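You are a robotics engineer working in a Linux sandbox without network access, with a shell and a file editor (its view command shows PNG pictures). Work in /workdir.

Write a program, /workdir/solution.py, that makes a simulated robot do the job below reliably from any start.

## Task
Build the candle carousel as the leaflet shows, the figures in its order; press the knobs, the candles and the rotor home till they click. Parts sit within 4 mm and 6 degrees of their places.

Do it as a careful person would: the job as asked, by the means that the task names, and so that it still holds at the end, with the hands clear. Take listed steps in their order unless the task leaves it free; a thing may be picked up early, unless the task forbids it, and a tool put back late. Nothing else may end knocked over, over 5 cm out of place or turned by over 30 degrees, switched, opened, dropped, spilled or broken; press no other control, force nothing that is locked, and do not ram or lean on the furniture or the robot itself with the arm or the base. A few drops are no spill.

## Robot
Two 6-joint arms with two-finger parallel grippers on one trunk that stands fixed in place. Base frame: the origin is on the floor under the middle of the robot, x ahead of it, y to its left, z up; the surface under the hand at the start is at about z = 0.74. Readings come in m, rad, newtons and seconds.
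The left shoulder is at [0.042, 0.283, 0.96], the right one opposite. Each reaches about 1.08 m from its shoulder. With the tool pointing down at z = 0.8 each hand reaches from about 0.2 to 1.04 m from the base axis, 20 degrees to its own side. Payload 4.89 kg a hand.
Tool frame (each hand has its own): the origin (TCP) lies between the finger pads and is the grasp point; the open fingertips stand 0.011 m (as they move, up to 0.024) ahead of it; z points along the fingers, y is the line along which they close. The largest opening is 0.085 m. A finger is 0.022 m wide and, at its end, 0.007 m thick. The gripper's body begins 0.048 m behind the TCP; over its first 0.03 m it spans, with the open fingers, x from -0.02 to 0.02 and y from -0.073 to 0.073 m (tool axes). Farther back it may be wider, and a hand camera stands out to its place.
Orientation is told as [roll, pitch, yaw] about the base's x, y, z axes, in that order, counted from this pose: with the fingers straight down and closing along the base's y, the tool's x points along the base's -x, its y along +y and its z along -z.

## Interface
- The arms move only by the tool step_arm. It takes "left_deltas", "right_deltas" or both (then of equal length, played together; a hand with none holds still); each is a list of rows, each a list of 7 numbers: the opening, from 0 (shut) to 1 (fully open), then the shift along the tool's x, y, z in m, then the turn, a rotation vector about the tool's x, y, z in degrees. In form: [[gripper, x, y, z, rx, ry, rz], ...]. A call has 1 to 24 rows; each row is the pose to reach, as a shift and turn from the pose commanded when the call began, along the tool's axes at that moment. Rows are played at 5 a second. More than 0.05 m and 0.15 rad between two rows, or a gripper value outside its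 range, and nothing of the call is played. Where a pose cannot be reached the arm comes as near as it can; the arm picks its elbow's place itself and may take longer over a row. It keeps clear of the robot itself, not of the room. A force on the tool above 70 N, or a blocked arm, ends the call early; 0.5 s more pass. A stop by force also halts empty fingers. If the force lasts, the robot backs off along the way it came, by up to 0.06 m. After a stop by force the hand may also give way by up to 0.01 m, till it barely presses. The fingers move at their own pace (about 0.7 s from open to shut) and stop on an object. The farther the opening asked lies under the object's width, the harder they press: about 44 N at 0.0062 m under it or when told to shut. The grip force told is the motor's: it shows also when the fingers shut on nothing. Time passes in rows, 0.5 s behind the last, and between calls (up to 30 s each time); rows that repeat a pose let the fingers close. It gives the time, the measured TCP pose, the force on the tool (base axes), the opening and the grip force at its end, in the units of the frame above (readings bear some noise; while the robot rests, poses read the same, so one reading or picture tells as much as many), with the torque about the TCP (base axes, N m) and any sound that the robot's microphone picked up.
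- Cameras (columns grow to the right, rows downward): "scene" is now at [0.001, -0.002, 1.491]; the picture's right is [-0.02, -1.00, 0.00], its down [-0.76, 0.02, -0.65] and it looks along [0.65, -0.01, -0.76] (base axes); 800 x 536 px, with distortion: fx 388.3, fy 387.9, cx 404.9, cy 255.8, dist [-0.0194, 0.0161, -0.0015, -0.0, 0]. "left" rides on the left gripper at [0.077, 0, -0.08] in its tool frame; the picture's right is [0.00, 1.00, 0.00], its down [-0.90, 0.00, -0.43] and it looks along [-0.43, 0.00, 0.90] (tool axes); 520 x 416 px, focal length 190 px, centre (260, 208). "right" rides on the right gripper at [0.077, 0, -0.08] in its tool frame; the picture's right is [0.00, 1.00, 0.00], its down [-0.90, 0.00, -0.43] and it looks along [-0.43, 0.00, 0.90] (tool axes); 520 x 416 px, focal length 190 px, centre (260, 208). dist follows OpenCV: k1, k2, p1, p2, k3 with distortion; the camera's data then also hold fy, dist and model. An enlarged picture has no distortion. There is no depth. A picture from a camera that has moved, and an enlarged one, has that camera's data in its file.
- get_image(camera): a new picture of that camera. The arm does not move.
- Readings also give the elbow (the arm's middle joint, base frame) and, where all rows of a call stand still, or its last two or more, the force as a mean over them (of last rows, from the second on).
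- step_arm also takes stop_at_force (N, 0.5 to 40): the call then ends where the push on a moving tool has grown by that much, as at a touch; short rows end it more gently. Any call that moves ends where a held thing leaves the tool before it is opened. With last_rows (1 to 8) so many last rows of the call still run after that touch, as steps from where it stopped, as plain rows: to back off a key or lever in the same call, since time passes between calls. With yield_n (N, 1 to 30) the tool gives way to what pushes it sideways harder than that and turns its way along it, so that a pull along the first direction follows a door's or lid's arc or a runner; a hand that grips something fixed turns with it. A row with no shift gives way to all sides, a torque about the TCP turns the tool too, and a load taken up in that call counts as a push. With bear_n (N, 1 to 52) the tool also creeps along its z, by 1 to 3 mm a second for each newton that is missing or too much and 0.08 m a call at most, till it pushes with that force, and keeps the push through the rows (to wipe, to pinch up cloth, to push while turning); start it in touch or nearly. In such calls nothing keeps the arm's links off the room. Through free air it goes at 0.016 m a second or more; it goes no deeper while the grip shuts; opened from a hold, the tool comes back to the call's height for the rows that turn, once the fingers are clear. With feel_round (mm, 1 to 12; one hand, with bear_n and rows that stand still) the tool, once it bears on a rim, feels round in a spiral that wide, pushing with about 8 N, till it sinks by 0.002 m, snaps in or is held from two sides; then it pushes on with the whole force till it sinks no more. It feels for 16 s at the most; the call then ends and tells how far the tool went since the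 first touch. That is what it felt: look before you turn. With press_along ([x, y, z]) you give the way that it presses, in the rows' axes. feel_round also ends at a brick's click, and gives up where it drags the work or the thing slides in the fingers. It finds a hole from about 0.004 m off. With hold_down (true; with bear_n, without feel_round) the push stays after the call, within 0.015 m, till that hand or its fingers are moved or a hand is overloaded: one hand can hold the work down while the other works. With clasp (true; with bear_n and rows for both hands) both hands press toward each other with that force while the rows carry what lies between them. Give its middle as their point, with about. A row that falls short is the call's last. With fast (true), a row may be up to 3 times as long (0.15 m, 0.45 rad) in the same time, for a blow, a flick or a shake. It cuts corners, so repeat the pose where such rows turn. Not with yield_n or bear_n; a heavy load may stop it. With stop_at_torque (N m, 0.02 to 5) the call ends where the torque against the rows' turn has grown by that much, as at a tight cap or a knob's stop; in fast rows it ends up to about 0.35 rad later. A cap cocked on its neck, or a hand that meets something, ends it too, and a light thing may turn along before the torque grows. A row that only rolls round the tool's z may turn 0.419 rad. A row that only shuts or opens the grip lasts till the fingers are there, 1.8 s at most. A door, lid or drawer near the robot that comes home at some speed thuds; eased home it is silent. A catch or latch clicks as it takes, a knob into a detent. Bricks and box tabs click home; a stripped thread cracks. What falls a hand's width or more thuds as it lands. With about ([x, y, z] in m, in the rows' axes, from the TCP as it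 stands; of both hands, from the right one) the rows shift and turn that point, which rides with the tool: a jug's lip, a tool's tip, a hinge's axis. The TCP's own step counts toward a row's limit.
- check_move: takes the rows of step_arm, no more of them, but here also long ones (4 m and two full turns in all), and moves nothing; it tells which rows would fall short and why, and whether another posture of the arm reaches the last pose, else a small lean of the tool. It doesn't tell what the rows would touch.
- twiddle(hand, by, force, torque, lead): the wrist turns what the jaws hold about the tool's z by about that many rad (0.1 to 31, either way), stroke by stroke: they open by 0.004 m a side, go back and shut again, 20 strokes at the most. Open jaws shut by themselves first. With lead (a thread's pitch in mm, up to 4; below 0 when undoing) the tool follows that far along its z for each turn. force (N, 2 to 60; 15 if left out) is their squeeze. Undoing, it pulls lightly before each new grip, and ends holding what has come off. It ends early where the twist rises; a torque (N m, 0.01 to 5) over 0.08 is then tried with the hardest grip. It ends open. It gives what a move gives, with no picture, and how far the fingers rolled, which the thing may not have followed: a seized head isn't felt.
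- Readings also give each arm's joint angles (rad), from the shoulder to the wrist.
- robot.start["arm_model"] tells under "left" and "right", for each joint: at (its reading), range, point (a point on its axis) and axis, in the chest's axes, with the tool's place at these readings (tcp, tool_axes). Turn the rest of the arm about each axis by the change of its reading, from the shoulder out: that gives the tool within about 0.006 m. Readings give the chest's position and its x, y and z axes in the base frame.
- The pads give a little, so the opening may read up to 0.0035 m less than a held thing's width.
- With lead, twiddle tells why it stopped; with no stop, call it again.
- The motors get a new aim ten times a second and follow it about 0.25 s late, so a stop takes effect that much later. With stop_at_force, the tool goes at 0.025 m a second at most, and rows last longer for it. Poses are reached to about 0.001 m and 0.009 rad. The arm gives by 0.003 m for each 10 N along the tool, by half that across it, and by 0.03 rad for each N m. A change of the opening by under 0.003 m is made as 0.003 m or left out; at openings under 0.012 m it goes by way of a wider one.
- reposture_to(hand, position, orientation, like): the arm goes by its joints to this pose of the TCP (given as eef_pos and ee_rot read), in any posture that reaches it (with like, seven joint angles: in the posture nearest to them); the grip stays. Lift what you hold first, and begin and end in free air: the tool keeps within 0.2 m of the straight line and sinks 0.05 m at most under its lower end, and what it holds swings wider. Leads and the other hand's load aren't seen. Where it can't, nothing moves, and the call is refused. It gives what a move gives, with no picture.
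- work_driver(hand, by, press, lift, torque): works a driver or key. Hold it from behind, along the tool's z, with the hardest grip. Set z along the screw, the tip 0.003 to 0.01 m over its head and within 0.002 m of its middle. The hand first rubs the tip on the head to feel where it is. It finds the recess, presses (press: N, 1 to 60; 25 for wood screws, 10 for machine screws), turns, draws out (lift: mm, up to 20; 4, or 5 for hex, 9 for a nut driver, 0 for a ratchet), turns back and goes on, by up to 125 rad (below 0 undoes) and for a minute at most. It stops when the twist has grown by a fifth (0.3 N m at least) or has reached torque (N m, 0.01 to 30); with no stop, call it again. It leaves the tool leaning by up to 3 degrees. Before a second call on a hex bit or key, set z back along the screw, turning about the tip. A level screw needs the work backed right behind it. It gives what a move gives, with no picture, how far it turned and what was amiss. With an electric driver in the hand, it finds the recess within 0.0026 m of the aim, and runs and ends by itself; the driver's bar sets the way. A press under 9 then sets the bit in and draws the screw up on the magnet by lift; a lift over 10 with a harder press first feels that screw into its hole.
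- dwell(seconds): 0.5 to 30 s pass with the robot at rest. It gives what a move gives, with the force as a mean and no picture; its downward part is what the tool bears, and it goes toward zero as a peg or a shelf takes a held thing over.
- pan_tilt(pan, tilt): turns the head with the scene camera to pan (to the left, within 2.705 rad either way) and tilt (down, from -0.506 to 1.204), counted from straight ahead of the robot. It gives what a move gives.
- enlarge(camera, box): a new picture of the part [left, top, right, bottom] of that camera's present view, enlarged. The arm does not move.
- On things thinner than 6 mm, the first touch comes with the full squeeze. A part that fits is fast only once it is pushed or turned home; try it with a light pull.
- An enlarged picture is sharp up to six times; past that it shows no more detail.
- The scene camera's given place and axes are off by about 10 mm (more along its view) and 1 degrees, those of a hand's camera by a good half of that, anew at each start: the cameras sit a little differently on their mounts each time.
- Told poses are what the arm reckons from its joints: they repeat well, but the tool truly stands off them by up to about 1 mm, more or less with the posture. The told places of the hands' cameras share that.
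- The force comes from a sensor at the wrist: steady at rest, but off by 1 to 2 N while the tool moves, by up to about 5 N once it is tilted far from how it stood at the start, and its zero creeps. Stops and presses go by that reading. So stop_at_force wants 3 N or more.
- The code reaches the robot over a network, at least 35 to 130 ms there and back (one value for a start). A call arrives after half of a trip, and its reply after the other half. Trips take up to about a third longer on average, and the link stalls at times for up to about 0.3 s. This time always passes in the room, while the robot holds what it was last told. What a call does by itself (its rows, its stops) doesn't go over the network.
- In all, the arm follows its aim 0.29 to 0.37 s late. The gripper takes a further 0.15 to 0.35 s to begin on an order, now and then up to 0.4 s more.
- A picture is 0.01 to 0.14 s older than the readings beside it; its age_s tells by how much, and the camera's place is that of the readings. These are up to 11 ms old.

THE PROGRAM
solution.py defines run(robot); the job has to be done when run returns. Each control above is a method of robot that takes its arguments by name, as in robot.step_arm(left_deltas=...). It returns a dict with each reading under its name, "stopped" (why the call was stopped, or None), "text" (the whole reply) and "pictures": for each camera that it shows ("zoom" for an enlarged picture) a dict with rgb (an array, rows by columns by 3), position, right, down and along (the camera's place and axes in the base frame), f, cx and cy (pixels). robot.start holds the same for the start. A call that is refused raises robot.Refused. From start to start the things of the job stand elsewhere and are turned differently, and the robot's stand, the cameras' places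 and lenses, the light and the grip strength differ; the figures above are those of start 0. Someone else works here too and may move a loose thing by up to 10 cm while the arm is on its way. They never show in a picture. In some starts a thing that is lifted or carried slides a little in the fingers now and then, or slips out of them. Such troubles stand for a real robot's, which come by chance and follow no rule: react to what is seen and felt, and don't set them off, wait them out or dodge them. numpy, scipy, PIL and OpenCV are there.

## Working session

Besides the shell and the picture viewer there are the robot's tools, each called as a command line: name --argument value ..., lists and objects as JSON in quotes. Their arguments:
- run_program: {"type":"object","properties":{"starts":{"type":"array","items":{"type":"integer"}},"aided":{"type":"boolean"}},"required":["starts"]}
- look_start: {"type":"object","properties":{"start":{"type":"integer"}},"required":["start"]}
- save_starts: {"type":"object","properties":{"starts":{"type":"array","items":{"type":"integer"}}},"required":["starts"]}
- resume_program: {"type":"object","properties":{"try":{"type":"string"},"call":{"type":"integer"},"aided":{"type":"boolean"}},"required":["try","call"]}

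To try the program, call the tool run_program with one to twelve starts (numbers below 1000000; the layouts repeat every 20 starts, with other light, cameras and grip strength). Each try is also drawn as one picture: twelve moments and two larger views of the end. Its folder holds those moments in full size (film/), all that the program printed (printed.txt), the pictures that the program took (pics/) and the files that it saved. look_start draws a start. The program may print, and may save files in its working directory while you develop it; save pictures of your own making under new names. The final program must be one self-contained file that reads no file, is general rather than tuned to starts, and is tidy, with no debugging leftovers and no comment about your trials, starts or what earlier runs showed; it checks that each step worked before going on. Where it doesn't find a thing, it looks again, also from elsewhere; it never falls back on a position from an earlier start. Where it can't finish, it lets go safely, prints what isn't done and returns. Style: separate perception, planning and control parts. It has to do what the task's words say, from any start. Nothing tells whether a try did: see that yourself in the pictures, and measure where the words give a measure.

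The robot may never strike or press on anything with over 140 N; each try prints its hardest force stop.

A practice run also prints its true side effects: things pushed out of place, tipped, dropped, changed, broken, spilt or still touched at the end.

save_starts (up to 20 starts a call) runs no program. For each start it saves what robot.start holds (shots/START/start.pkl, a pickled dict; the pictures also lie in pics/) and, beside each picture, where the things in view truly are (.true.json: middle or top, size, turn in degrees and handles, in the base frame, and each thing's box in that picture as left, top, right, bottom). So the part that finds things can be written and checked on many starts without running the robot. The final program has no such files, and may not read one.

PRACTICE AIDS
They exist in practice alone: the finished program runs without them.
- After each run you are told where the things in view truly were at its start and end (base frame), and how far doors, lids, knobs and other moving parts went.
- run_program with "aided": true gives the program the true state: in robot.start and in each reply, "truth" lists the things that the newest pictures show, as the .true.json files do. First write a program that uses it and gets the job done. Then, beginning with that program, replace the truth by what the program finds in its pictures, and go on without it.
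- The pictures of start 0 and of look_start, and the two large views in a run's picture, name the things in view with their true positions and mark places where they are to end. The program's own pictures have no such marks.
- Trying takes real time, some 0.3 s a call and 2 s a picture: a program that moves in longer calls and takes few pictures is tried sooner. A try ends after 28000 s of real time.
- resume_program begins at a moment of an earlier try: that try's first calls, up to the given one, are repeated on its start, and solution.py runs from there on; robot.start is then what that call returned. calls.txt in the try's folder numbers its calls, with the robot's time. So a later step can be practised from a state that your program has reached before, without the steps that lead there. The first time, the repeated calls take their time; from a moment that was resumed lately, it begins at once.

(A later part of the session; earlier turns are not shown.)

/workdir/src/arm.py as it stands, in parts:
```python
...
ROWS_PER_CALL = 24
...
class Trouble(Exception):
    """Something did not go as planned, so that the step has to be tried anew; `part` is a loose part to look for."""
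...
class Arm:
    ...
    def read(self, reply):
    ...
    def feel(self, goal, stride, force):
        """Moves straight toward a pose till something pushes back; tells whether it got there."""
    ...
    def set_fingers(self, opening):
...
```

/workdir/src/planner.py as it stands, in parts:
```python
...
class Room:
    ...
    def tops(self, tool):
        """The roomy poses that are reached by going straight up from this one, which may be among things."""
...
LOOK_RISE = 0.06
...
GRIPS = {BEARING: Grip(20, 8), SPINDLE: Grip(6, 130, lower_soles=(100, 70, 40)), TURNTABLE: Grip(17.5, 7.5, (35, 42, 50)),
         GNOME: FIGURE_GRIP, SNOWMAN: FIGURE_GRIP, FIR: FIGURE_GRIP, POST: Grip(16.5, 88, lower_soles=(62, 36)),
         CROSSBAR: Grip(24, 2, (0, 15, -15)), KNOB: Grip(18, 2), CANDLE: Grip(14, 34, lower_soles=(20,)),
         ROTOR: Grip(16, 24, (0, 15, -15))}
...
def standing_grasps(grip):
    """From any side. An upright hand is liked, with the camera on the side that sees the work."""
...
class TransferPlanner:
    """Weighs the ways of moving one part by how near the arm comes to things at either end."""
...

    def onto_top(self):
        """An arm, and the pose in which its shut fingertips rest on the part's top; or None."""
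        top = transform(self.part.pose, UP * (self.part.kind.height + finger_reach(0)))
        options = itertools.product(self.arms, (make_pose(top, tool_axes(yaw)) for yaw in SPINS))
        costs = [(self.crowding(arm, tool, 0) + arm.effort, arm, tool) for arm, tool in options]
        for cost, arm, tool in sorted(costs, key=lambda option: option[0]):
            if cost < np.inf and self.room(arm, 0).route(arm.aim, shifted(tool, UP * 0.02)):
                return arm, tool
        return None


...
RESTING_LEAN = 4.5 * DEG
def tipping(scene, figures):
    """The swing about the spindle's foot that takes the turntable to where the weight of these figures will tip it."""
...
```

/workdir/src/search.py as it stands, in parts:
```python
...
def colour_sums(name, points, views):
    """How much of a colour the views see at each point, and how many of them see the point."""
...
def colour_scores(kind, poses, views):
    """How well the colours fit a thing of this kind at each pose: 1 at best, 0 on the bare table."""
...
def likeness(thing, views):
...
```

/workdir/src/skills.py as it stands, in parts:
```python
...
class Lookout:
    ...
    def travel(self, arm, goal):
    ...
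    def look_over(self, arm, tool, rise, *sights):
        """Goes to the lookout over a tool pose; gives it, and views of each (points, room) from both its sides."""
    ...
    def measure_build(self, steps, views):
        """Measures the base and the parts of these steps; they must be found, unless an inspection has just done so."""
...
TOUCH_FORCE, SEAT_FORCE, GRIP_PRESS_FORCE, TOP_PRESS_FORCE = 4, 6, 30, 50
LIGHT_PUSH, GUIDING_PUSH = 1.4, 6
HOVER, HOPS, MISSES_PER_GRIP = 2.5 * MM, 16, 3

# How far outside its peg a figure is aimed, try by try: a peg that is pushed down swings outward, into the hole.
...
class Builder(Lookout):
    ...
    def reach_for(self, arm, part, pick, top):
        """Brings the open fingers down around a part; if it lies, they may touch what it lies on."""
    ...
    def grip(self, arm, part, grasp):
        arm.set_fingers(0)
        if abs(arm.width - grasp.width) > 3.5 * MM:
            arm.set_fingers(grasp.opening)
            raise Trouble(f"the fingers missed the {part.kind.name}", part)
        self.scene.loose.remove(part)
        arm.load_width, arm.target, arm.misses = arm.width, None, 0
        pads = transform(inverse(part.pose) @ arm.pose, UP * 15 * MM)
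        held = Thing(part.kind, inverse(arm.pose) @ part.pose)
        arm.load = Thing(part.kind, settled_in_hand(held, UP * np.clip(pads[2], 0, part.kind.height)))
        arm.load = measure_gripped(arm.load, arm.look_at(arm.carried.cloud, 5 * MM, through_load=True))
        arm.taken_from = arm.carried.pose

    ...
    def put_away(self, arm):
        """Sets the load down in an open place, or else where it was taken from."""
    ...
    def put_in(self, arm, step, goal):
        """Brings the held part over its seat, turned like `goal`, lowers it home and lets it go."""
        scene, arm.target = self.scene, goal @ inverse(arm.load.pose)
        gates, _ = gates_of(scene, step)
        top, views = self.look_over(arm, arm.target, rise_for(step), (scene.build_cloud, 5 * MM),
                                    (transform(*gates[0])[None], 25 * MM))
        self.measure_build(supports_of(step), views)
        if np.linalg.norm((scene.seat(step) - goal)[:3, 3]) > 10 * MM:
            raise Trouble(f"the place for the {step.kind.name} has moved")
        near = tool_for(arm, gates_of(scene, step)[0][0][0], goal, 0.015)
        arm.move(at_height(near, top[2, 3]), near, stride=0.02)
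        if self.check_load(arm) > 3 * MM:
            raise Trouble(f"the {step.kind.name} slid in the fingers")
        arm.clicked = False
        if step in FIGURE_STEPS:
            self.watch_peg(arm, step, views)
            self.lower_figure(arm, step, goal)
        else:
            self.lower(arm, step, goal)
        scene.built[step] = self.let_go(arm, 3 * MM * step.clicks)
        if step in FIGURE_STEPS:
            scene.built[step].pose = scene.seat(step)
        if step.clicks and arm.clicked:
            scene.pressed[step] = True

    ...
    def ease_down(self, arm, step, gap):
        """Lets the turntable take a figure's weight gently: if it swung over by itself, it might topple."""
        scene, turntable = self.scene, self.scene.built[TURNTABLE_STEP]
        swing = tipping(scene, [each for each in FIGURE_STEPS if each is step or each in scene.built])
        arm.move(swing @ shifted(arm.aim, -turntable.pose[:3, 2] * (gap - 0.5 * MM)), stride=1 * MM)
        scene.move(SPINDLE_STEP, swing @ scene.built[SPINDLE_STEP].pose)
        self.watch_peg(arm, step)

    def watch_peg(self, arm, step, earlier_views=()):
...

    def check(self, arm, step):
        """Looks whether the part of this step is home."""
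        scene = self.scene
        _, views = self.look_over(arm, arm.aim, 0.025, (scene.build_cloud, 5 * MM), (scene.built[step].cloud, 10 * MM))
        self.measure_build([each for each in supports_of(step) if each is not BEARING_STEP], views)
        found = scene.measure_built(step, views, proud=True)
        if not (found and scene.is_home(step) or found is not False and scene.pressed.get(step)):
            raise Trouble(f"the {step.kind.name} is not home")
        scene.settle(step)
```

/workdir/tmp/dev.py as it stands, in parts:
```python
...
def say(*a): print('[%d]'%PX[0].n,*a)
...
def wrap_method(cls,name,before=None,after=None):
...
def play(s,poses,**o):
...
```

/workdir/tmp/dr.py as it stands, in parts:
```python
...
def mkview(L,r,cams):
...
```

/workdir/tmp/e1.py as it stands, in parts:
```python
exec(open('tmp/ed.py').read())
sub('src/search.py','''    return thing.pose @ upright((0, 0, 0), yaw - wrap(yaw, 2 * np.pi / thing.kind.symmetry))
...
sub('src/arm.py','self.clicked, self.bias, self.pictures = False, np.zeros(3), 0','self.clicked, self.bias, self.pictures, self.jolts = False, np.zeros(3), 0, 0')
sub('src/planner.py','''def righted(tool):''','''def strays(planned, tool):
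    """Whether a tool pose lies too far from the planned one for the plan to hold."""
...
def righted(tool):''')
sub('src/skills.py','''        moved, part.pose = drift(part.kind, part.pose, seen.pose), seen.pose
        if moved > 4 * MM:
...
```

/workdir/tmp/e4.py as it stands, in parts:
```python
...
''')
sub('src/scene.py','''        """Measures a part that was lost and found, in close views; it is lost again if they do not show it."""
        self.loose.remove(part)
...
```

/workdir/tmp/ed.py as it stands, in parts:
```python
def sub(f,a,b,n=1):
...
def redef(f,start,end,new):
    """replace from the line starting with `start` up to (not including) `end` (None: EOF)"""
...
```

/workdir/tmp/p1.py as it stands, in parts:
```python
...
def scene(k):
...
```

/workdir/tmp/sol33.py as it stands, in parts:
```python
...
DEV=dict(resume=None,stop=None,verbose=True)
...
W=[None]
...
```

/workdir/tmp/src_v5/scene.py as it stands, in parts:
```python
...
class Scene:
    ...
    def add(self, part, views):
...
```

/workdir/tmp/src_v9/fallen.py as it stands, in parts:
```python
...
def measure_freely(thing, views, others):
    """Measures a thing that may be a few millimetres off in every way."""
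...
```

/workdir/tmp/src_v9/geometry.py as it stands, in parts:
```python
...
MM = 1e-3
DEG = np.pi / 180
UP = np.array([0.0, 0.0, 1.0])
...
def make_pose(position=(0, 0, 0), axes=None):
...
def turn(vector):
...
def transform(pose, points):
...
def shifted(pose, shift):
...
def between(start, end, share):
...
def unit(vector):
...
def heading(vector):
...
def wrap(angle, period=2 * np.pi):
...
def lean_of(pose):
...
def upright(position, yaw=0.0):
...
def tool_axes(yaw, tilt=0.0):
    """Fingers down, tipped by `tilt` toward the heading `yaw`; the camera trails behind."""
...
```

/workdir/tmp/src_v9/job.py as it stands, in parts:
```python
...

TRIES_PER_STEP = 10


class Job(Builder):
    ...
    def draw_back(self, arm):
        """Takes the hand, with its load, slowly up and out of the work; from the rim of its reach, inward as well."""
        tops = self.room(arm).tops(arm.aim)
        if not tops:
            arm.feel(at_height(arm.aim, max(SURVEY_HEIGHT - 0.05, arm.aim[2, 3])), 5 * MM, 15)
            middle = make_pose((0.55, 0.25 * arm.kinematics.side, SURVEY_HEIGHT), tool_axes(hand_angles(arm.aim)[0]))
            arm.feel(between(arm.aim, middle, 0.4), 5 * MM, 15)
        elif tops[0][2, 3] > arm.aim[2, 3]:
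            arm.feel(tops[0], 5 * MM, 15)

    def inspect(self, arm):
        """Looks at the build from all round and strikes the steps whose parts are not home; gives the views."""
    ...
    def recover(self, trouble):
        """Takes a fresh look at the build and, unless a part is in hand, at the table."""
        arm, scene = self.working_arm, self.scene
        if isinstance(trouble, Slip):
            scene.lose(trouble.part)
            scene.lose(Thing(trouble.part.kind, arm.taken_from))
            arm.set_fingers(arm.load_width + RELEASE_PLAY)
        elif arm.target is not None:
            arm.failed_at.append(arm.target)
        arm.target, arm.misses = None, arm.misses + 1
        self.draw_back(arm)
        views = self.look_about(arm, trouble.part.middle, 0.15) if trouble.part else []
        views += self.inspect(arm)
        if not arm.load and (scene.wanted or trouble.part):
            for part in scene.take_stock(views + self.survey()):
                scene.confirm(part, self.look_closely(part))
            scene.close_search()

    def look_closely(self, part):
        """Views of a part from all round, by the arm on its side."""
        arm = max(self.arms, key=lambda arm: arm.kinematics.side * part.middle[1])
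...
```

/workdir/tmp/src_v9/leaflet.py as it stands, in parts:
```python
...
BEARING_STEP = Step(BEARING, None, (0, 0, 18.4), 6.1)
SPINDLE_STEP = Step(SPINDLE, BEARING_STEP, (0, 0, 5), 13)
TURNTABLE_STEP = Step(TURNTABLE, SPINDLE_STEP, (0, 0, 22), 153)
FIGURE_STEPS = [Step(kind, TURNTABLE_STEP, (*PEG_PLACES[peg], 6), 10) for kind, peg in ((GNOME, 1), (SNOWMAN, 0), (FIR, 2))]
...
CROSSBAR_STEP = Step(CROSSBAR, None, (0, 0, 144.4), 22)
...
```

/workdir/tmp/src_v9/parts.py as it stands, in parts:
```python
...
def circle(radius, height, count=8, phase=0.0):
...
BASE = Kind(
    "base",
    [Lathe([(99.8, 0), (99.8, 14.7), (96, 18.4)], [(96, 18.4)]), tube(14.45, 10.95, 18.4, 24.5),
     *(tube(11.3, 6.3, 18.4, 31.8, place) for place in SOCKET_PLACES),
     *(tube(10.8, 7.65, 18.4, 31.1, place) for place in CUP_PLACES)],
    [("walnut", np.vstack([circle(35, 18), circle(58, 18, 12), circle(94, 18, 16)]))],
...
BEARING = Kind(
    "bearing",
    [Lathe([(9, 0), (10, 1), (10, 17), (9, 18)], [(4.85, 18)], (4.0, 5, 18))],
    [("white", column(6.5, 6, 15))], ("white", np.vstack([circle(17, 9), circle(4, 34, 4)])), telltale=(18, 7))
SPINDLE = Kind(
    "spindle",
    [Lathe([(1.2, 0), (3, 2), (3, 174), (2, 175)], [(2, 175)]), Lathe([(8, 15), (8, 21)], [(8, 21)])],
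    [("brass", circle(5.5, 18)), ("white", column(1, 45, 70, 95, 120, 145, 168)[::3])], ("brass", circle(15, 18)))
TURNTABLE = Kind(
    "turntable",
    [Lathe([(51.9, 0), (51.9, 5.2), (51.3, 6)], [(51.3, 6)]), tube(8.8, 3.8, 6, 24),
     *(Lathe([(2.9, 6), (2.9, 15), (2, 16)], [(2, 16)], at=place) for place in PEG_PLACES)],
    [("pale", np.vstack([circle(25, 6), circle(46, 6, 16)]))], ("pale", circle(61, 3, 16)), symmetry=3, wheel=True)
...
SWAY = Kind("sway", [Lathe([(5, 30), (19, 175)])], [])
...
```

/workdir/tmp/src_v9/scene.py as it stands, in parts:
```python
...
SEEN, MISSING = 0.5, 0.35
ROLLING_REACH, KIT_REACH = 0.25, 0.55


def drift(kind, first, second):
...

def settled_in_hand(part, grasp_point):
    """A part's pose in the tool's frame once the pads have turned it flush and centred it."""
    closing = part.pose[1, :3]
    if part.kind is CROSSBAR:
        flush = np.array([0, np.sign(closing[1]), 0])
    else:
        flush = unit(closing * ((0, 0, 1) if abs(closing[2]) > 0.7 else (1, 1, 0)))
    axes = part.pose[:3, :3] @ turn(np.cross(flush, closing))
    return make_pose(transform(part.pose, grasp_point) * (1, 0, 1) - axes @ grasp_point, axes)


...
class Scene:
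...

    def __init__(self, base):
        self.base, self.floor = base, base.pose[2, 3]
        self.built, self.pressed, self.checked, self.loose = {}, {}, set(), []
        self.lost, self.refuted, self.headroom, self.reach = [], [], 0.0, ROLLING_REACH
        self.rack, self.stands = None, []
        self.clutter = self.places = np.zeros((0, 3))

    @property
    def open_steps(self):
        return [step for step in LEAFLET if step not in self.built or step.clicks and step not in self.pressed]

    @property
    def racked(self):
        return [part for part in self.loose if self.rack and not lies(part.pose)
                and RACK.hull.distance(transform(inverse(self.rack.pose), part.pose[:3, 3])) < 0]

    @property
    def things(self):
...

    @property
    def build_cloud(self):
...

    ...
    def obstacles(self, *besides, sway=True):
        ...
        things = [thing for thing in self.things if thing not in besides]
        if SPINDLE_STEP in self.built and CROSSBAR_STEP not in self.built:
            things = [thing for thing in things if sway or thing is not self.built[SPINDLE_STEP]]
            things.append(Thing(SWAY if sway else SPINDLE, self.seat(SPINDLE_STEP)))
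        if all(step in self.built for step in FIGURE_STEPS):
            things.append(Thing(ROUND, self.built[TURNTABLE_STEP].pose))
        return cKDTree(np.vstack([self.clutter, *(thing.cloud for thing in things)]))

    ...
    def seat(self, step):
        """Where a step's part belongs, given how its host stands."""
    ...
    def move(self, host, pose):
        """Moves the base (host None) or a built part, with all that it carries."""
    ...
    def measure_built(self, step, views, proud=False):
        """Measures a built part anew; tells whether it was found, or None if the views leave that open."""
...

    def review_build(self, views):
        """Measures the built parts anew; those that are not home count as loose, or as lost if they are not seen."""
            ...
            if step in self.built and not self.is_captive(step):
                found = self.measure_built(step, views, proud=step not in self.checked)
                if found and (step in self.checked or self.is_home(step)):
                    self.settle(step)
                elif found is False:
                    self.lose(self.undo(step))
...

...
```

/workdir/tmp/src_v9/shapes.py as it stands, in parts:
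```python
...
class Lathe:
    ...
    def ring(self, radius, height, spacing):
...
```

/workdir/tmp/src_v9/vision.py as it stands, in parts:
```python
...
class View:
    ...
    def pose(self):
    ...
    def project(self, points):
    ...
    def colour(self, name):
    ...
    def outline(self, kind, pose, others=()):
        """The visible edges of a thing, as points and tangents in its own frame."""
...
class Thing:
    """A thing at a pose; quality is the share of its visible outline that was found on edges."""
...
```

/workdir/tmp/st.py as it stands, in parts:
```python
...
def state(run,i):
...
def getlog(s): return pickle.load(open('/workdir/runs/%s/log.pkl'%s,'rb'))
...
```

```bash
cd /workdir && grep -n "Trouble" -B3 -A14 runs/033_start47/full.txt | cut -c1-170 | sed -n 1,70p; ls runs/033_start47 | head -40
```

```text
120-[220]   fit#70 measure_tipped peg q0.00 [0. 0. 0. 0. 0. 0.]
121-[220]   peg tipped -3.1 fig out/on/up [-0.9  2.  -9. ] lean 5.1 z 45.4
122-[229]   fit#71 sharpen base q0.20 [ 0.  -0.5 -0.2  0.  -0.   0.1]
123:Trouble: the base is not where it was.
124-[241]   fit#72 sharpen base q0.18 [ 0.1 -0.2  0.2 -0.   0.  -0.3]
125-[250]   fit#73 sharpen base q0.83 [0.5 0.3 0.3 0.  0.  0.2]
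126-[250]   fit#74 sharpen base q0.67 [-4.  -1.1  2.2  0.   0.  -2. ]
127-[261]   fit#75 sharpen base q0.92 [ 0.1  0.2 -0.4  0.   0.   0. ]
128-[261]   fit#76 measure_seated spindle q0.32 [-0.1 -0.2 -0.  -2.7 -2.9 -0.1]
129-[261]   UNDO spindle
130-[261]   UNDO turntable
131-[261]   UNDO gnome
132-[296]   fit#77 measure_freely spindle q0.32 [ 0.5 -0.1  0.9  0.  -0.4 -0. ]
133-[296]   fit#78 measure_freely spindle q0.42 [ 0.1 -0.1  0.6 -0.3  0.   0.1]
134-[296]   fit#79 measure_freely spindle q0.36 [ 0.1 -0.8 -1.1 -0.7 -0.2  0. ]
135-[296]   fit#80 measure_freely spindle q0.41 [-0.1  0.1 -0.9  0.2  0.3 -0.1]
136-[296]   fit#81 measure_freely spindle q0.29 [ 0.8 -0.3 -2.2 -1.  -0.7 -0.1]
137-[296]   fit#82 measure_freely spindle q0.32 [ 0.5 -0.6 -0.3 -0.2 -0.1 -0.3]
--
154-[305]   CONFIRM turntable 4 [540. -44. 796.] lean 32 q0.83 -> []
155-[305]  recovered; loose: WANTED ['spindle', 'turntable', 'gnome']
156-[305] STEP 1 spindle 
157:Trouble: no spindle was found.
158-[325]   fit#99 sharpen base q0.75 [ 0.1  0.1  0.2  0.   0.  -0.1]
159-[325]   fit#100 measure_seated bearing q0.22 [-2.5 -1.2  0.   0.  -0.  -0. ]
160-[325]   UNDO bearing
161-[360]   fit#101 measure_freely spindle q0.46 [ 0.3  0.6 -0.6  0.2 -0.1  0. ]
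162-[360]   fit#102 measure_freely spindle q0.37 [-0.2  0.1 -0.1  0.   0.   0. ]
163-[360]   fit#103 measure_freely spindle q0.30 [-1.3 -0.5  0.5 -0.1  0.4  0.2]
164-[360]   fit#104 measure_freely spindle q0.37 [-0.6  0.2 -0.9 -0.   0.1  0. ]
165-[360]   fit#105 measure_freely spindle q0.26 [-0.7 -0.5 -0.1 -0.1 -0.1  0.2]
166-[360]   fit#106 measure_freely spindle q0.22 [ 0.6  0.2  0.1  0.2 -0.  -0.3]
167-[360]   fit#107 measure_freely spindle q0.30 [ 0.7 -0.4  0.6 -0.3 -0.2  0.3]
168-[360]   fit#108 measure_freely spindle q0.35 [-0.8  0.8  0.9  0.3  0.1 -0. ]
169-[360]   fit#109 measure_freely spindle q0.32 [-0.4 -0.2  0.3  0.   0.   0. ]
170-[360]   fit#110 measure_freely turntable q0.80 [ 1.4  0.4 -0.9 -1.4 -2.  -0.1]
171-[360]   fit#111 measure_freely turntable q0.72 [-0.4  1.3 -1.2  0.   0.   0. ]
--
220-[385]   CONFIRM bearing 3 [743. 513. 749.] lean 0 q0.71 -> []
221-[385]  recovered; loose: WANTED ['bearing', 'spindle', 'gnome']
222-[385] STEP 0 bearing 
223:Trouble: no bearing was found.
224-[406]   fit#158 sharpen base q0.87 [ 0.  -0.4 -1.2  0.   0.   0. ]
225-[441]   fit#159 measure_freely spindle q0.34 [-0.4 -0.8  0.7 -0.5  0.2 -2.4]
226-[441]   fit#160 measure_freely spindle q0.41 [ 0.1 -0.1 -3.7 -0.3  0.5  0. ]
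227-[441]   fit#161 measure_freely spindle q0.56 [-0.4 -0.4 -0.9 -0.4  0.2 -0. ]
228-[441]   fit#162 measure_freely spindle q0.39 [ 0.8 -0.5 -0.6  0.   0.   0. ]
229-[441]   fit#163 measure_freely spindle q0.30 [-0.2 -0.2 -0.5 -0.2 -0.  -0. ]
230-[441]   fit#164 measure_freely spindle q0.40 [ 0.5  0.5  1.1 -0.2 -0.4  0.4]
231-[441]   fit#165 measure_freely spindle q0.33 [-0.4 -0.1 -0.2 -0.2 -0.4  0.2]
232-[441]   fit#166 measure_freely spindle q0.39 [ 0.  -0.4  0.3 -0.1 -0.   0. ]
233-[441]   fit#167 measure_freely spindle q0.39 [-0.5  0.6  1.2  0.   0.   0. ]
234-[441]   fit#168 measure_freely gnome q0.60 [ 0.   1.2 -0.5  1.6  0.2  1.7]
235-[441]   fit#169 measure_freely gnome q0.46 [ 0.2 -0.   0.1  0.2 -0.1  0.1]
236-[441]   fit#170 measure_freely gnome q0.53 [ 0.1  0.4  1.3  4.  -0.7 -0.1]
237-[441]   fit#171 measure_freely gnome q0.56 [-0.3 -0.7  0.6  0.   0.   0. ]
--
280-[457]   CONFIRM bearing 3 [758. 461. 752.] lean 13 q0.80 -> []
281-[457]  recovered; loose: WANTED ['bearing', 'spindle', 'gnome']
282-[457] STEP 0 bearing 
283:Trouble: no bearing was found.
284-[477]   fit#213 sharpen base q0.87 [-0.1  0.1  0.1  0.   0.   0. ]
285-[512]   fit#214 measure_freely spindle q0.43 [-0.9  0.3  0.7  0.6  1.  -0.1]
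286-[512]   fit#215 measure_freely spindle q0.44 [-0.8 -0.5 -0.1 -0.2  0.4 -0.1]
287-[512]   fit#216 measure_freely spindle q0.46 [ 0.4 -1.2 -0.7 -1.8  0.6 -0.1]
288-[512]   fit#217 measure_freely spindle q0.43 [-0.3  0.2 -0.2  0.   0.   0. ]
289-[512]   fit#218 measure_freely spindle q0.37 [ 0.4 -0.7  1.1 -0.  -0.4  0.8]
290-[512]   fit#219 measure_freely spindle q0.21 [-0.1  0.4 -1.8  0.3 -1.4  0.2]
291-[512]   fit#220 measure_freely spindle q0.16 [-0.5  0.5 -0.4 -0.1  0.2  0.4]
292-[512]   fit#221 measure_freely spindle q0.33 [ 0.1 -0.2  0.5 -0.1  0.2  0. ]
calls.txt
confirm_1051.pkl
confirm_305.pkl
confirm_369.pkl
confirm_376.pkl
confirm_385.pkl
confirm_449.pkl
confirm_457.pkl
confirm_521.pkl
confirm_530.pkl
confirm_538.pkl
confirm_601.pkl
confirm_609.pkl
confirm_672.pkl
confirm_681.pkl
confirm_745.pkl
confirm_753.pkl
confirm_817.pkl
confirm_826.pkl
confirm_836.pkl
confirm_898.pkl
confirm_905.pkl
confirm_913.pkl
confirm_976.pkl
confirm_985.pkl
film
film.png
full.txt
log.pkl
pics
printed.txt
solution.py
state_0.pkl
state_1.pkl
state_2.pkl
state_3.pkl
state_r1.pkl
state_r10.pkl
state_r11.pkl
state_r2.pkl
```

```bash
cd /workdir && cat > tmp/e2.py <<'E'
exec(open('tmp/ed.py').read())
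sub('src/scene.py','''def settled_in_hand(''','''def measure_keeled(bearing_seat, views, others):
    """Measures a spindle that has keeled over to any side, with its bearing tipped up in the ring."""
    pivot, foot = make_pose(transform(bearing_seat, BEARING.middle + KEELED_LIFT)), make_pose(SPINDLE_FOOT - BEARING.middle)
    swings = np.vstack([circle(lean, 0, 6 * lean) for lean in range(12, 42)]) * DEG
    poses = np.array([pivot @ make_pose(axes=turn(swing)) @ foot for swing in swings])
    return measure_freely(Thing(SPINDLE, poses[colour_scores(SPINDLE, poses, views).argmax()]), views, others)


def settled_in_hand(''')
sub('src/scene.py','ROLLING_REACH, KIT_REACH = 0.25, 0.55\n','ROLLING_REACH, KIT_REACH = 0.25, 0.55\nSPINDLE_FOOT, KEELED_LIFT = np.array(SPINDLE_STEP.place) * MM, 3 * MM * UP\n')
E
python tmp/e2.py && ./mk "" && cat > tmp/c3.py <<'E'
exec(open('tmp/dr.py').read())
run='033_start47'; L=getlog(run)
for k in (75,99,158,213):
    f=L['fits'][k]; cams={}; views=[mkview(L,r,cams) for r in f['views']]
    base=Thing(BASE,f['pose']); seat=base.pose@upright((0,0,.0184))
    t=time.time(); DEV['verbose']=False
    s=measure_keeled(seat,views,[base])
    print(k,len(views),'q%.2f'%s.quality,'like %.2f'%likeness(s,views),'lean %.1f'%(lean_of(s.pose)/DEG),(s.pose[:3,3]-seat[:3,3])*1000,s.middle*1000,time.time()-t)
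E
python tmp/c3.py; grep -n "def likeness" -A8 src/search.py; grep -i "spindle\|turntable" runs/033_start47/printed.txt | tail -3
```

```text
2912 lines
75 5 q0.67 like 0.17 lean 34.7 [-3.6 -3.3 14.4] [519.9 -72.1 844.8] 0.37982606887817383
99 5 q0.55 like 0.05 lean 34.9 [-5.9 -5.9 19.7] [517.8 -74.9 850. ] 0.3579232692718506
158 5 q0.32 like 0.03 lean 35.1 [-9.1 -4.2 -6. ] [566.3  12.2 823. ] 0.32840943336486816
213 5 q0.37 like 0.05 lean 36.4 [-11.2  -2.   -0.5] [565.7  15.5 827.3] 0.34607720375061035
235:def likeness(thing, views):
236-    return thing.quality * colour_scores(thing.kind, thing.pose[None], views)[0]
237-
238-
239-def find_clutter(views, grid, on_table):
240-    """Points that fill whatever else stands on the table: no view sees the table's colour through them."""
241-    total, count = colour_sums("table", grid + UP * 3 * MM, views)
242-    covered = ndimage.binary_opening((total < 0.35 * count) & ndimage.binary_erosion(on_table, iterations=3))
243-    layer, points = grid[::2, ::2][covered[::2, ::2]] + UP * 3 * MM, [np.zeros((0, 3))]
[1051]  recovered; loose: WANTED ['bearing', 'spindle']
Not done: bearing, spindle, turntable, gnome, snowman, fir, post, post, crossbar, knob, knob, candle, candle, candle, candle, rotor.
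END t=2065 open ['bearing', 'spindle', 'turntable', 'gnome', 'snowman', 'fir', 'post', 'post', 'crossbar', 'knob', 'knob', 'candle', 'candle', 'candle', 'candle', 'rotor']
```

```bash
cd /workdir && cat >> tmp/c3.py <<'E'
f=L['fits'][99]; cams={}; views=[mkview(L,r,cams) for r in f['views']]
base=Thing(BASE,f['pose']); seat=base.pose@upright((0,0,.0184)); s=measure_keeled(seat,views,[base])
ims=[]
for v in views:
    im=v.rgb[...,::-1].copy()
    for p in v.project(transform(s.pose,v.outline(SPINDLE,s.pose,[base])[0])): cv2.circle(im,tuple(np.round(p).astype(int)),0,(0,255,0),-1)
    ims.append(im)
ims.append((np.dstack([views[0].colour('white'),views[0].colour('brass'),views[0].colour('brass')])*255).astype(np.uint8))
cv2.imwrite('tmp/a.png',np.vstack([np.hstack(ims[:3]),np.hstack(ims[3:6])]))
E
python tmp/c3.py >/dev/null
```

```text
(no output)
```

View /workdir/tmp/a.png

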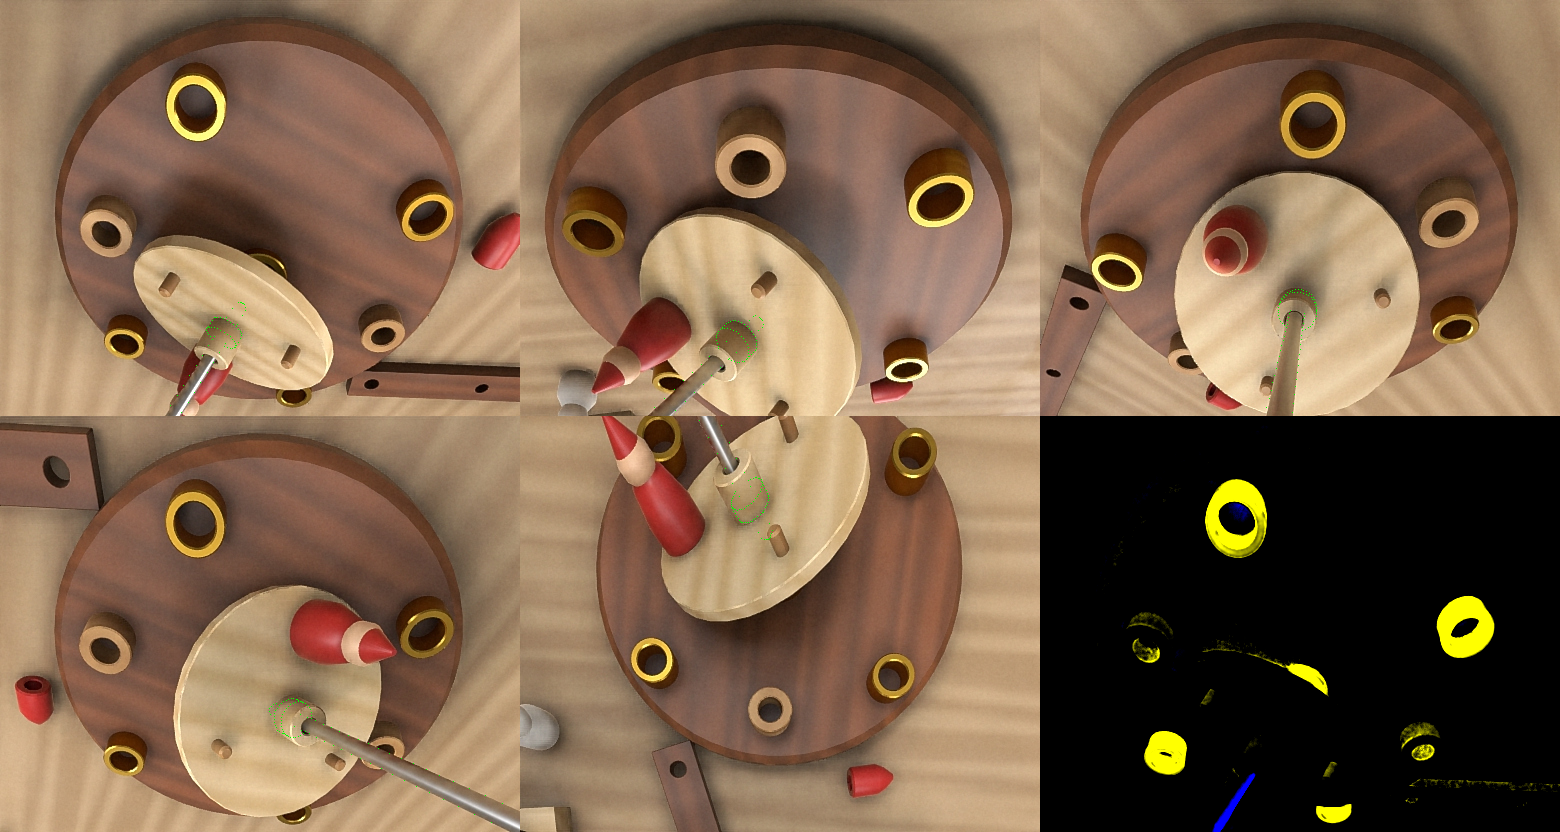

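```bash
cd /workdir && cat > tmp/e3.py <<'E'
exec(open('tmp/ed.py').read())
redef('src/scene.py','def measure_keeled(','def settled_in_hand(','''def keeled_bearing(seat, views):
    """The pose of a bearing that is tipped up in its ring, toward where the views show a keeled-over spindle."""
    pivot = transform(seat, BEARING.middle) + UP * 3 * MM
    axes = Rotation.from_rotvec(np.vstack([circle(lean, 0, 6 * lean) for lean in range(12, 42)]) * DEG).as_matrix()
    total, count = colour_sums(SPINDLE.marks[1][0], pivot + axes[:, None, :, 2] * np.arange(0.06, 0.17, 0.01)[:, None], views)
    best = axes[np.sum(total / (count + 1), axis=1).argmax()]
    return make_pose(pivot - best @ BEARING.middle, best)


''')
sub('src/scene.py','SPINDLE_FOOT, KEELED_LIFT = np.array(SPINDLE_STEP.place) * MM, 3 * MM * UP\n','')
sub('src/scene.py','''    @property
    def racked(self):''','''    @property
    def figures(self):
        return [step for step in FIGURE_STEPS if step in self.built]

    @property
    def is_keeled_over(self):
        return TURNTABLE_STEP in self.built and lean_of(self.built[SPINDLE_STEP].pose) > 10 * DEG

    @property
    def racked(self):''')
sub('src/scene.py','''        if SPINDLE_STEP in self.built and CROSSBAR_STEP not in self.built:
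            things = [thing for thing in things if sway or thing is not self.built[SPINDLE_STEP]]
            things.append(Thing(SWAY if sway else SPINDLE, self.seat(SPINDLE_STEP)))
        if all(step in self.built for step in FIGURE_STEPS):
''','''        if SPINDLE_STEP in self.built and CROSSBAR_STEP not in self.built and not self.is_keeled_over:
            things = [thing for thing in things if sway or thing is not self.built[SPINDLE_STEP]]
            things.append(Thing(SWAY if sway else SPINDLE, self.seat(SPINDLE_STEP)))
        if self.figures == FIGURE_STEPS:
''')
sub('src/scene.py','''                found = self.measure_built(step, views, proud=step not in self.checked)
                if found and''','''                found = self.measure_built(step, views, proud=step not in self.checked)
                if not found and step is SPINDLE_STEP and self.find_keeled(views):
                    found = True
                if found and''')
sub('src/scene.py','''    def review_build(self''','''    def stand_spindle(self, bearing_pose):
        """Takes the bearing to have this pose, with the spindle straight in it."""
        self.move(BEARING_STEP, bearing_pose)
        self.move(SPINDLE_STEP, bearing_pose @ make_pose(np.array(SPINDLE_STEP.place) * MM))

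    def find_keeled(self, views):
        """Looks whether the spindle has keeled over with its bearing, till the turntable's rim met the base."""
        if TURNTABLE_STEP not in self.built or CROSSBAR_STEP in self.built:
            return False
        before = {step: part.pose for step, part in self.built.items()}
        self.stand_spindle(keeled_bearing(self.seat(BEARING_STEP), views))
        if self.measure_built(SPINDLE_STEP, views) and self.measure_built(TURNTABLE_STEP, views):
            return True
        for step, pose in before.items():
            self.built[step].pose = pose
        return False

    def review_build(self''')
E
python tmp/e3.py && ./mk "" && cat > tmp/c3.py <<'E'
exec(open('tmp/dr.py').read())
run='033_start47'; L=getlog(run)
for k in (75,99,158,213):
    f=L['fits'][k]; cams={}; views=[mkview(L,r,cams) for r in f['views']]
    w=state(run,'r1'); W[0]=w; s=w.scene; s.move(None,f['pose'])
    t=time.time(); s.review_build(views); sp=s.built.get(SPINDLE_STEP)
    print(k,len(views),[x.kind.name for x in s.built],s.is_keeled_over,sp and (lean_of(sp.pose)/DEG,sp.middle*1000),time.time()-t)
E
python tmp/c3.py; grep -i "truly, at the end" -A20 runs/033_start47/*.txt | head -5
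```

```text
2939 lines
[0]   fit#0 measure_seated spindle q0.32 [-0.1 -0.2 -0.  -2.7 -2.9 -0.1]
[0]   fit#1 measure_seated spindle q0.69 [-1.1  0.5 -0.1  0.4 -0.2  0. ]
[0]   fit#2 measure_seated turntable q0.52 [ 1.  -1.7 -0.4 -4.4  7.6 -0.7]
[0]   fit#3 measure_seated turntable q0.72 [-0.1 -1.5 -0.5  5.1 -1.   0.8]
[0]   fit#4 measure_seated gnome q0.92 [-1.2 -1.5  1.9 -1.2 -0.2 -0.5]
[0]   home gnome [-0.1  0.7  2.7  0.4  1.3  0. ]
75 5 ['bearing', 'spindle', 'turntable', 'gnome'] True (np.float64(35.423655389640935), array([522.9, -66.8, 838.4])) 1.208716630935669
[0]   fit#5 measure_seated spindle q0.26 [-0.2 -0.   0.  -2.9  7.3  0.3]
[0]   fit#6 measure_seated spindle q0.90 [-0.8 -1.  -0.9 -0.2 -0.9 -0.6]
[0]   fit#7 measure_seated turntable q0.57 [ 1.  -1.3 -0.2  1.1  5.6  2. ]
[0]   fit#8 measure_seated turntable q0.70 [-0.3 -0.5 -0.3 -1.4 -1.4  1.7]
[0]   fit#9 measure_seated gnome q0.94 [-1.  -1.3  1.4 -1.1  0.2 -0.3]
[0]   home gnome [-0.2  0.6  2.1  0.7  0.9  0. ]
99 5 ['bearing', 'spindle', 'turntable', 'gnome'] True (np.float64(35.33216803487035), array([523. , -67.9, 838.7])) 1.1938765048980713
[0]   fit#10 measure_seated spindle q0.22 [ 0.1  0.  -0.  -3.5  3.9  0.2]
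[0]   fit#11 measure_seated spindle q0.34 [-0.1 -0.1  0.1 -1.6 -3.8  3. ]
[0]   UNDO spindle
[0]   UNDO turntable
[0]   UNDO gnome
158 5 ['bearing'] False None 0.18781280517578125
[0]   fit#12 measure_seated spindle q0.24 [ 0.2  0.  -0.  -2.   8.4  0.3]
[0]   fit#13 measure_seated spindle q0.47 [-0.1 -0.4  0.3  0.5 -6.5  4.4]
[0]   UNDO spindle
[0]   UNDO turntable
[0]   UNDO gnome
213 5 ['bearing'] False None 0.18566107749938965
```

```bash
cd /workdir && cat > tmp/e4.py <<'E'
exec(open('tmp/ed.py').read())
redef('src/scene.py','def keeled_bearing(','def settled_in_hand(','''def keeled_bearing(seat, views):
    """The pose of a bearing that is tipped up in its ring, toward where the views show spindle and turntable."""
    pivot = make_pose(transform(seat, BEARING.middle) + UP * 3 * MM)
    swings = np.vstack([circle(lean, 0, 6 * lean) for lean in range(12, 42)]) * DEG
    poses = np.array([pivot @ make_pose(axes=turn(swing)) @ make_pose(-BEARING.middle) for swing in swings])
    total, count = colour_sums("white", poses[:, None, :3, 3] + poses[:, None, :3, 2] * np.c_[0.07:0.18:0.01], views)
    disc = make_pose(np.add(SPINDLE_STEP.place, TURNTABLE_STEP.place) * MM)
    return poses[np.argmax(np.mean(total / (count + 1), axis=1) + colour_scores(TURNTABLE, poses @ disc, views))]


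''')
E
python tmp/e4.py && ./mk "" && python tmp/c3.py | grep -v fit#
```

```text
2940 lines
[0]   home gnome [-0.1  0.7  2.7  0.4  1.3  0. ]
75 5 ['bearing', 'spindle', 'turntable', 'gnome'] True (np.float64(35.42365538964102), array([522.9, -66.8, 838.4])) 1.434229850769043
[0]   home gnome [-0.2  0.6  2.1  0.7  0.9  0. ]
99 5 ['bearing', 'spindle', 'turntable', 'gnome'] True (np.float64(35.33216803487023), array([523. , -67.9, 838.7])) 1.3725485801696777
[0]   UNDO spindle
[0]   UNDO turntable
[0]   UNDO gnome
158 5 ['bearing'] False None 0.3388862609863281
[0]   home gnome [-0.5  0.6  1.9  0.5  0.5  0. ]
213 5 ['bearing', 'spindle', 'turntable', 'gnome'] True (np.float64(35.316939624077094), array([548.9, -77.4, 837.6])) 1.3497493267059326
```

```bash
cd /workdir && cat > tmp/e5.py <<'E'
exec(open('tmp/ed.py').read())
sub('src/planner.py','''    def onto_top(self):''','''    def up_again(self):
        """A transfer that takes a keeled-over spindle by its top and swings it up till it leans as it does at rest."""
        pose = self.part.pose
        swing = turn(unit(np.cross(pose[:3, 2], UP)) * (lean_of(pose) - RESTING_LEAN))
        goal = make_pose(transform(self.scene.seat(BEARING_STEP), np.array(SPINDLE_STEP.place) * MM), swing @ pose[:3, :3])
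        grasps = [grasp for grasp in standing_grasps(GRIPS[SPINDLE]) if abs((pose @ grasp.pick)[2, 1]) < 0.1]
        return self.best(grasps, lambda grasp: [goal], LOOK_RISE)

    def onto_top(self):''')
sub('src/skills.py','''            scene.built[step].pose = scene.seat(step)
''','''            scene.built[step].pose = scene.seat(step)
            self.watch_peg(arm, step)
''')
sub('src/skills.py','''    def check(self, arm, step):''','''    def right_spindle(self):
        """Swings a keeled-over spindle up again, with all that it carries; gives the arm that did it."""
        scene, spindle = self.scene, self.scene.built[SPINDLE_STEP]
        transfer = TransferPlanner(self.arms, scene, spindle).up_again()
        if transfer is None:
            raise Trouble("there is no way to get at the spindle")
        arm, grasp = transfer.arm, transfer.grasp
        arm.opening, arm.target = grasp.opening, spindle.pose @ grasp.pick
        top, views = self.look_over(arm, arm.target, LOOK_RISE, (spindle.cloud, 12 * MM))
        self.measure_build([SPINDLE_STEP], views)
        self.reach_for(arm, spindle, spindle.pose @ grasp.pick, top)
        arm.set_fingers(0)
        if abs(arm.width - grasp.width) < GRIP_DOUBT:
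            start, end = (pose @ make_pose(UP * 2 * MM) for pose in (spindle.pose, transfer.goal))
            if arm.play([between(start, end, share) @ grasp.hold for share in np.linspace(0, 1, ROWS_PER_CALL)]):
                arm.feel(shifted(arm.aim, -UP * 5 * MM), 1 * MM, TOUCH_FORCE)
                scene.move(BEARING_STEP, scene.seat(BEARING_STEP))
                scene.move(SPINDLE_STEP, transfer.goal)
                scene.checked -= set(FIGURE_STEPS)
        arm.set_fingers(grasp.opening)
        arm.move(shifted(arm.aim, UP * LOOK_RISE), stride=0.01)
        return arm

    def check(self, arm, step):''')
sub('src/skills.py','if abs(arm.width - grasp.width) > 3.5 * MM:','if abs(arm.width - grasp.width) > GRIP_DOUBT:')
sub('src/skills.py','HOVER, HOPS, MISSES_PER_GRIP = 2.5 * MM, 16, 3\n','HOVER, GRIP_DOUBT = 2.5 * MM, 3.5 * MM\nHOPS, MISSES_PER_GRIP = 16, 3\n')
sub('src/skills.py','tipping(scene, [each for each in FIGURE_STEPS if each is step or each in scene.built])','tipping(scene, [*scene.figures, step])')
sub('src/job.py','''        elif tops[0][2, 3] > arm.aim[2, 3]:
            arm.feel(tops[0], 5 * MM, 15)
''','''            return
        top = next((top for top in tops if top[2, 3] > self.scene.floor + BUILD_HEIGHT), tops[-1])
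        if top[2, 3] > arm.aim[2, 3]:
            arm.feel(top, 5 * MM, 15)
''')
sub('src/job.py','TRIES_PER_STEP = 10\n','TRIES_PER_STEP = 10\nBUILD_HEIGHT = 0.23\n')
sub('src/job.py','''        views += self.inspect(arm)
        if not''','''        views += self.inspect(arm)
        if scene.is_keeled_over:
            if arm.load:
                self.put_away(arm)
            views = self.inspect(self.right_spindle())
            if scene.is_keeled_over:
                raise Trouble("the spindle has keeled over")
        if not''')
E
python tmp/e5.py && cat > tmp/topple2.py <<'E'
DEV['only']=[0,1,2,3,4,5]; DEV['keys']=('Trouble','Error','END','PUSHED','RIGHT'); DEV['maxrec']=5
_ck=Builder.check; DONE=[]
def check(self,arm,step):
    _ck(self,arm,step)
    if not DONE: DONE.append(int(RNG[0].integers(0,3)))
    if step is not FIGURE_STEPS[DONE[0]] or len(DONE)>1: return
    DONE.append(1); sp=self.scene.built[SPINDLE_STEP].pose; top=transform(sp,UP*.175); d=unit(sp[:3,2]*(1,1,0))
    yaw=wrap(heading(d)+np.pi/2,np.pi); axes=tool_axes(yaw); p=top-d*.022+UP*.016
    arm.opening=0.; self.travel(arm,make_pose(p+UP*.08,axes)); arm.move(make_pose(p,axes),stride=.01)
    arm.move(make_pose(p+d*.06-UP*.008,axes),stride=.003); arm.move(make_pose(p+UP*.1,axes)); say('PUSHED',step.kind.name,d)
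    if step is FIGURE_STEPS[2]: raise Trouble('test')
Builder.check=check
wrap_method(Builder,'right_spindle',before=lambda s:say('RIGHTING lean %.0f'%(lean_of(s.scene.built[SPINDLE_STEP].pose)/DEG)))
E
python build.py tmp/dev.py tmp/topple2.py
```

```text
2994 lines
```

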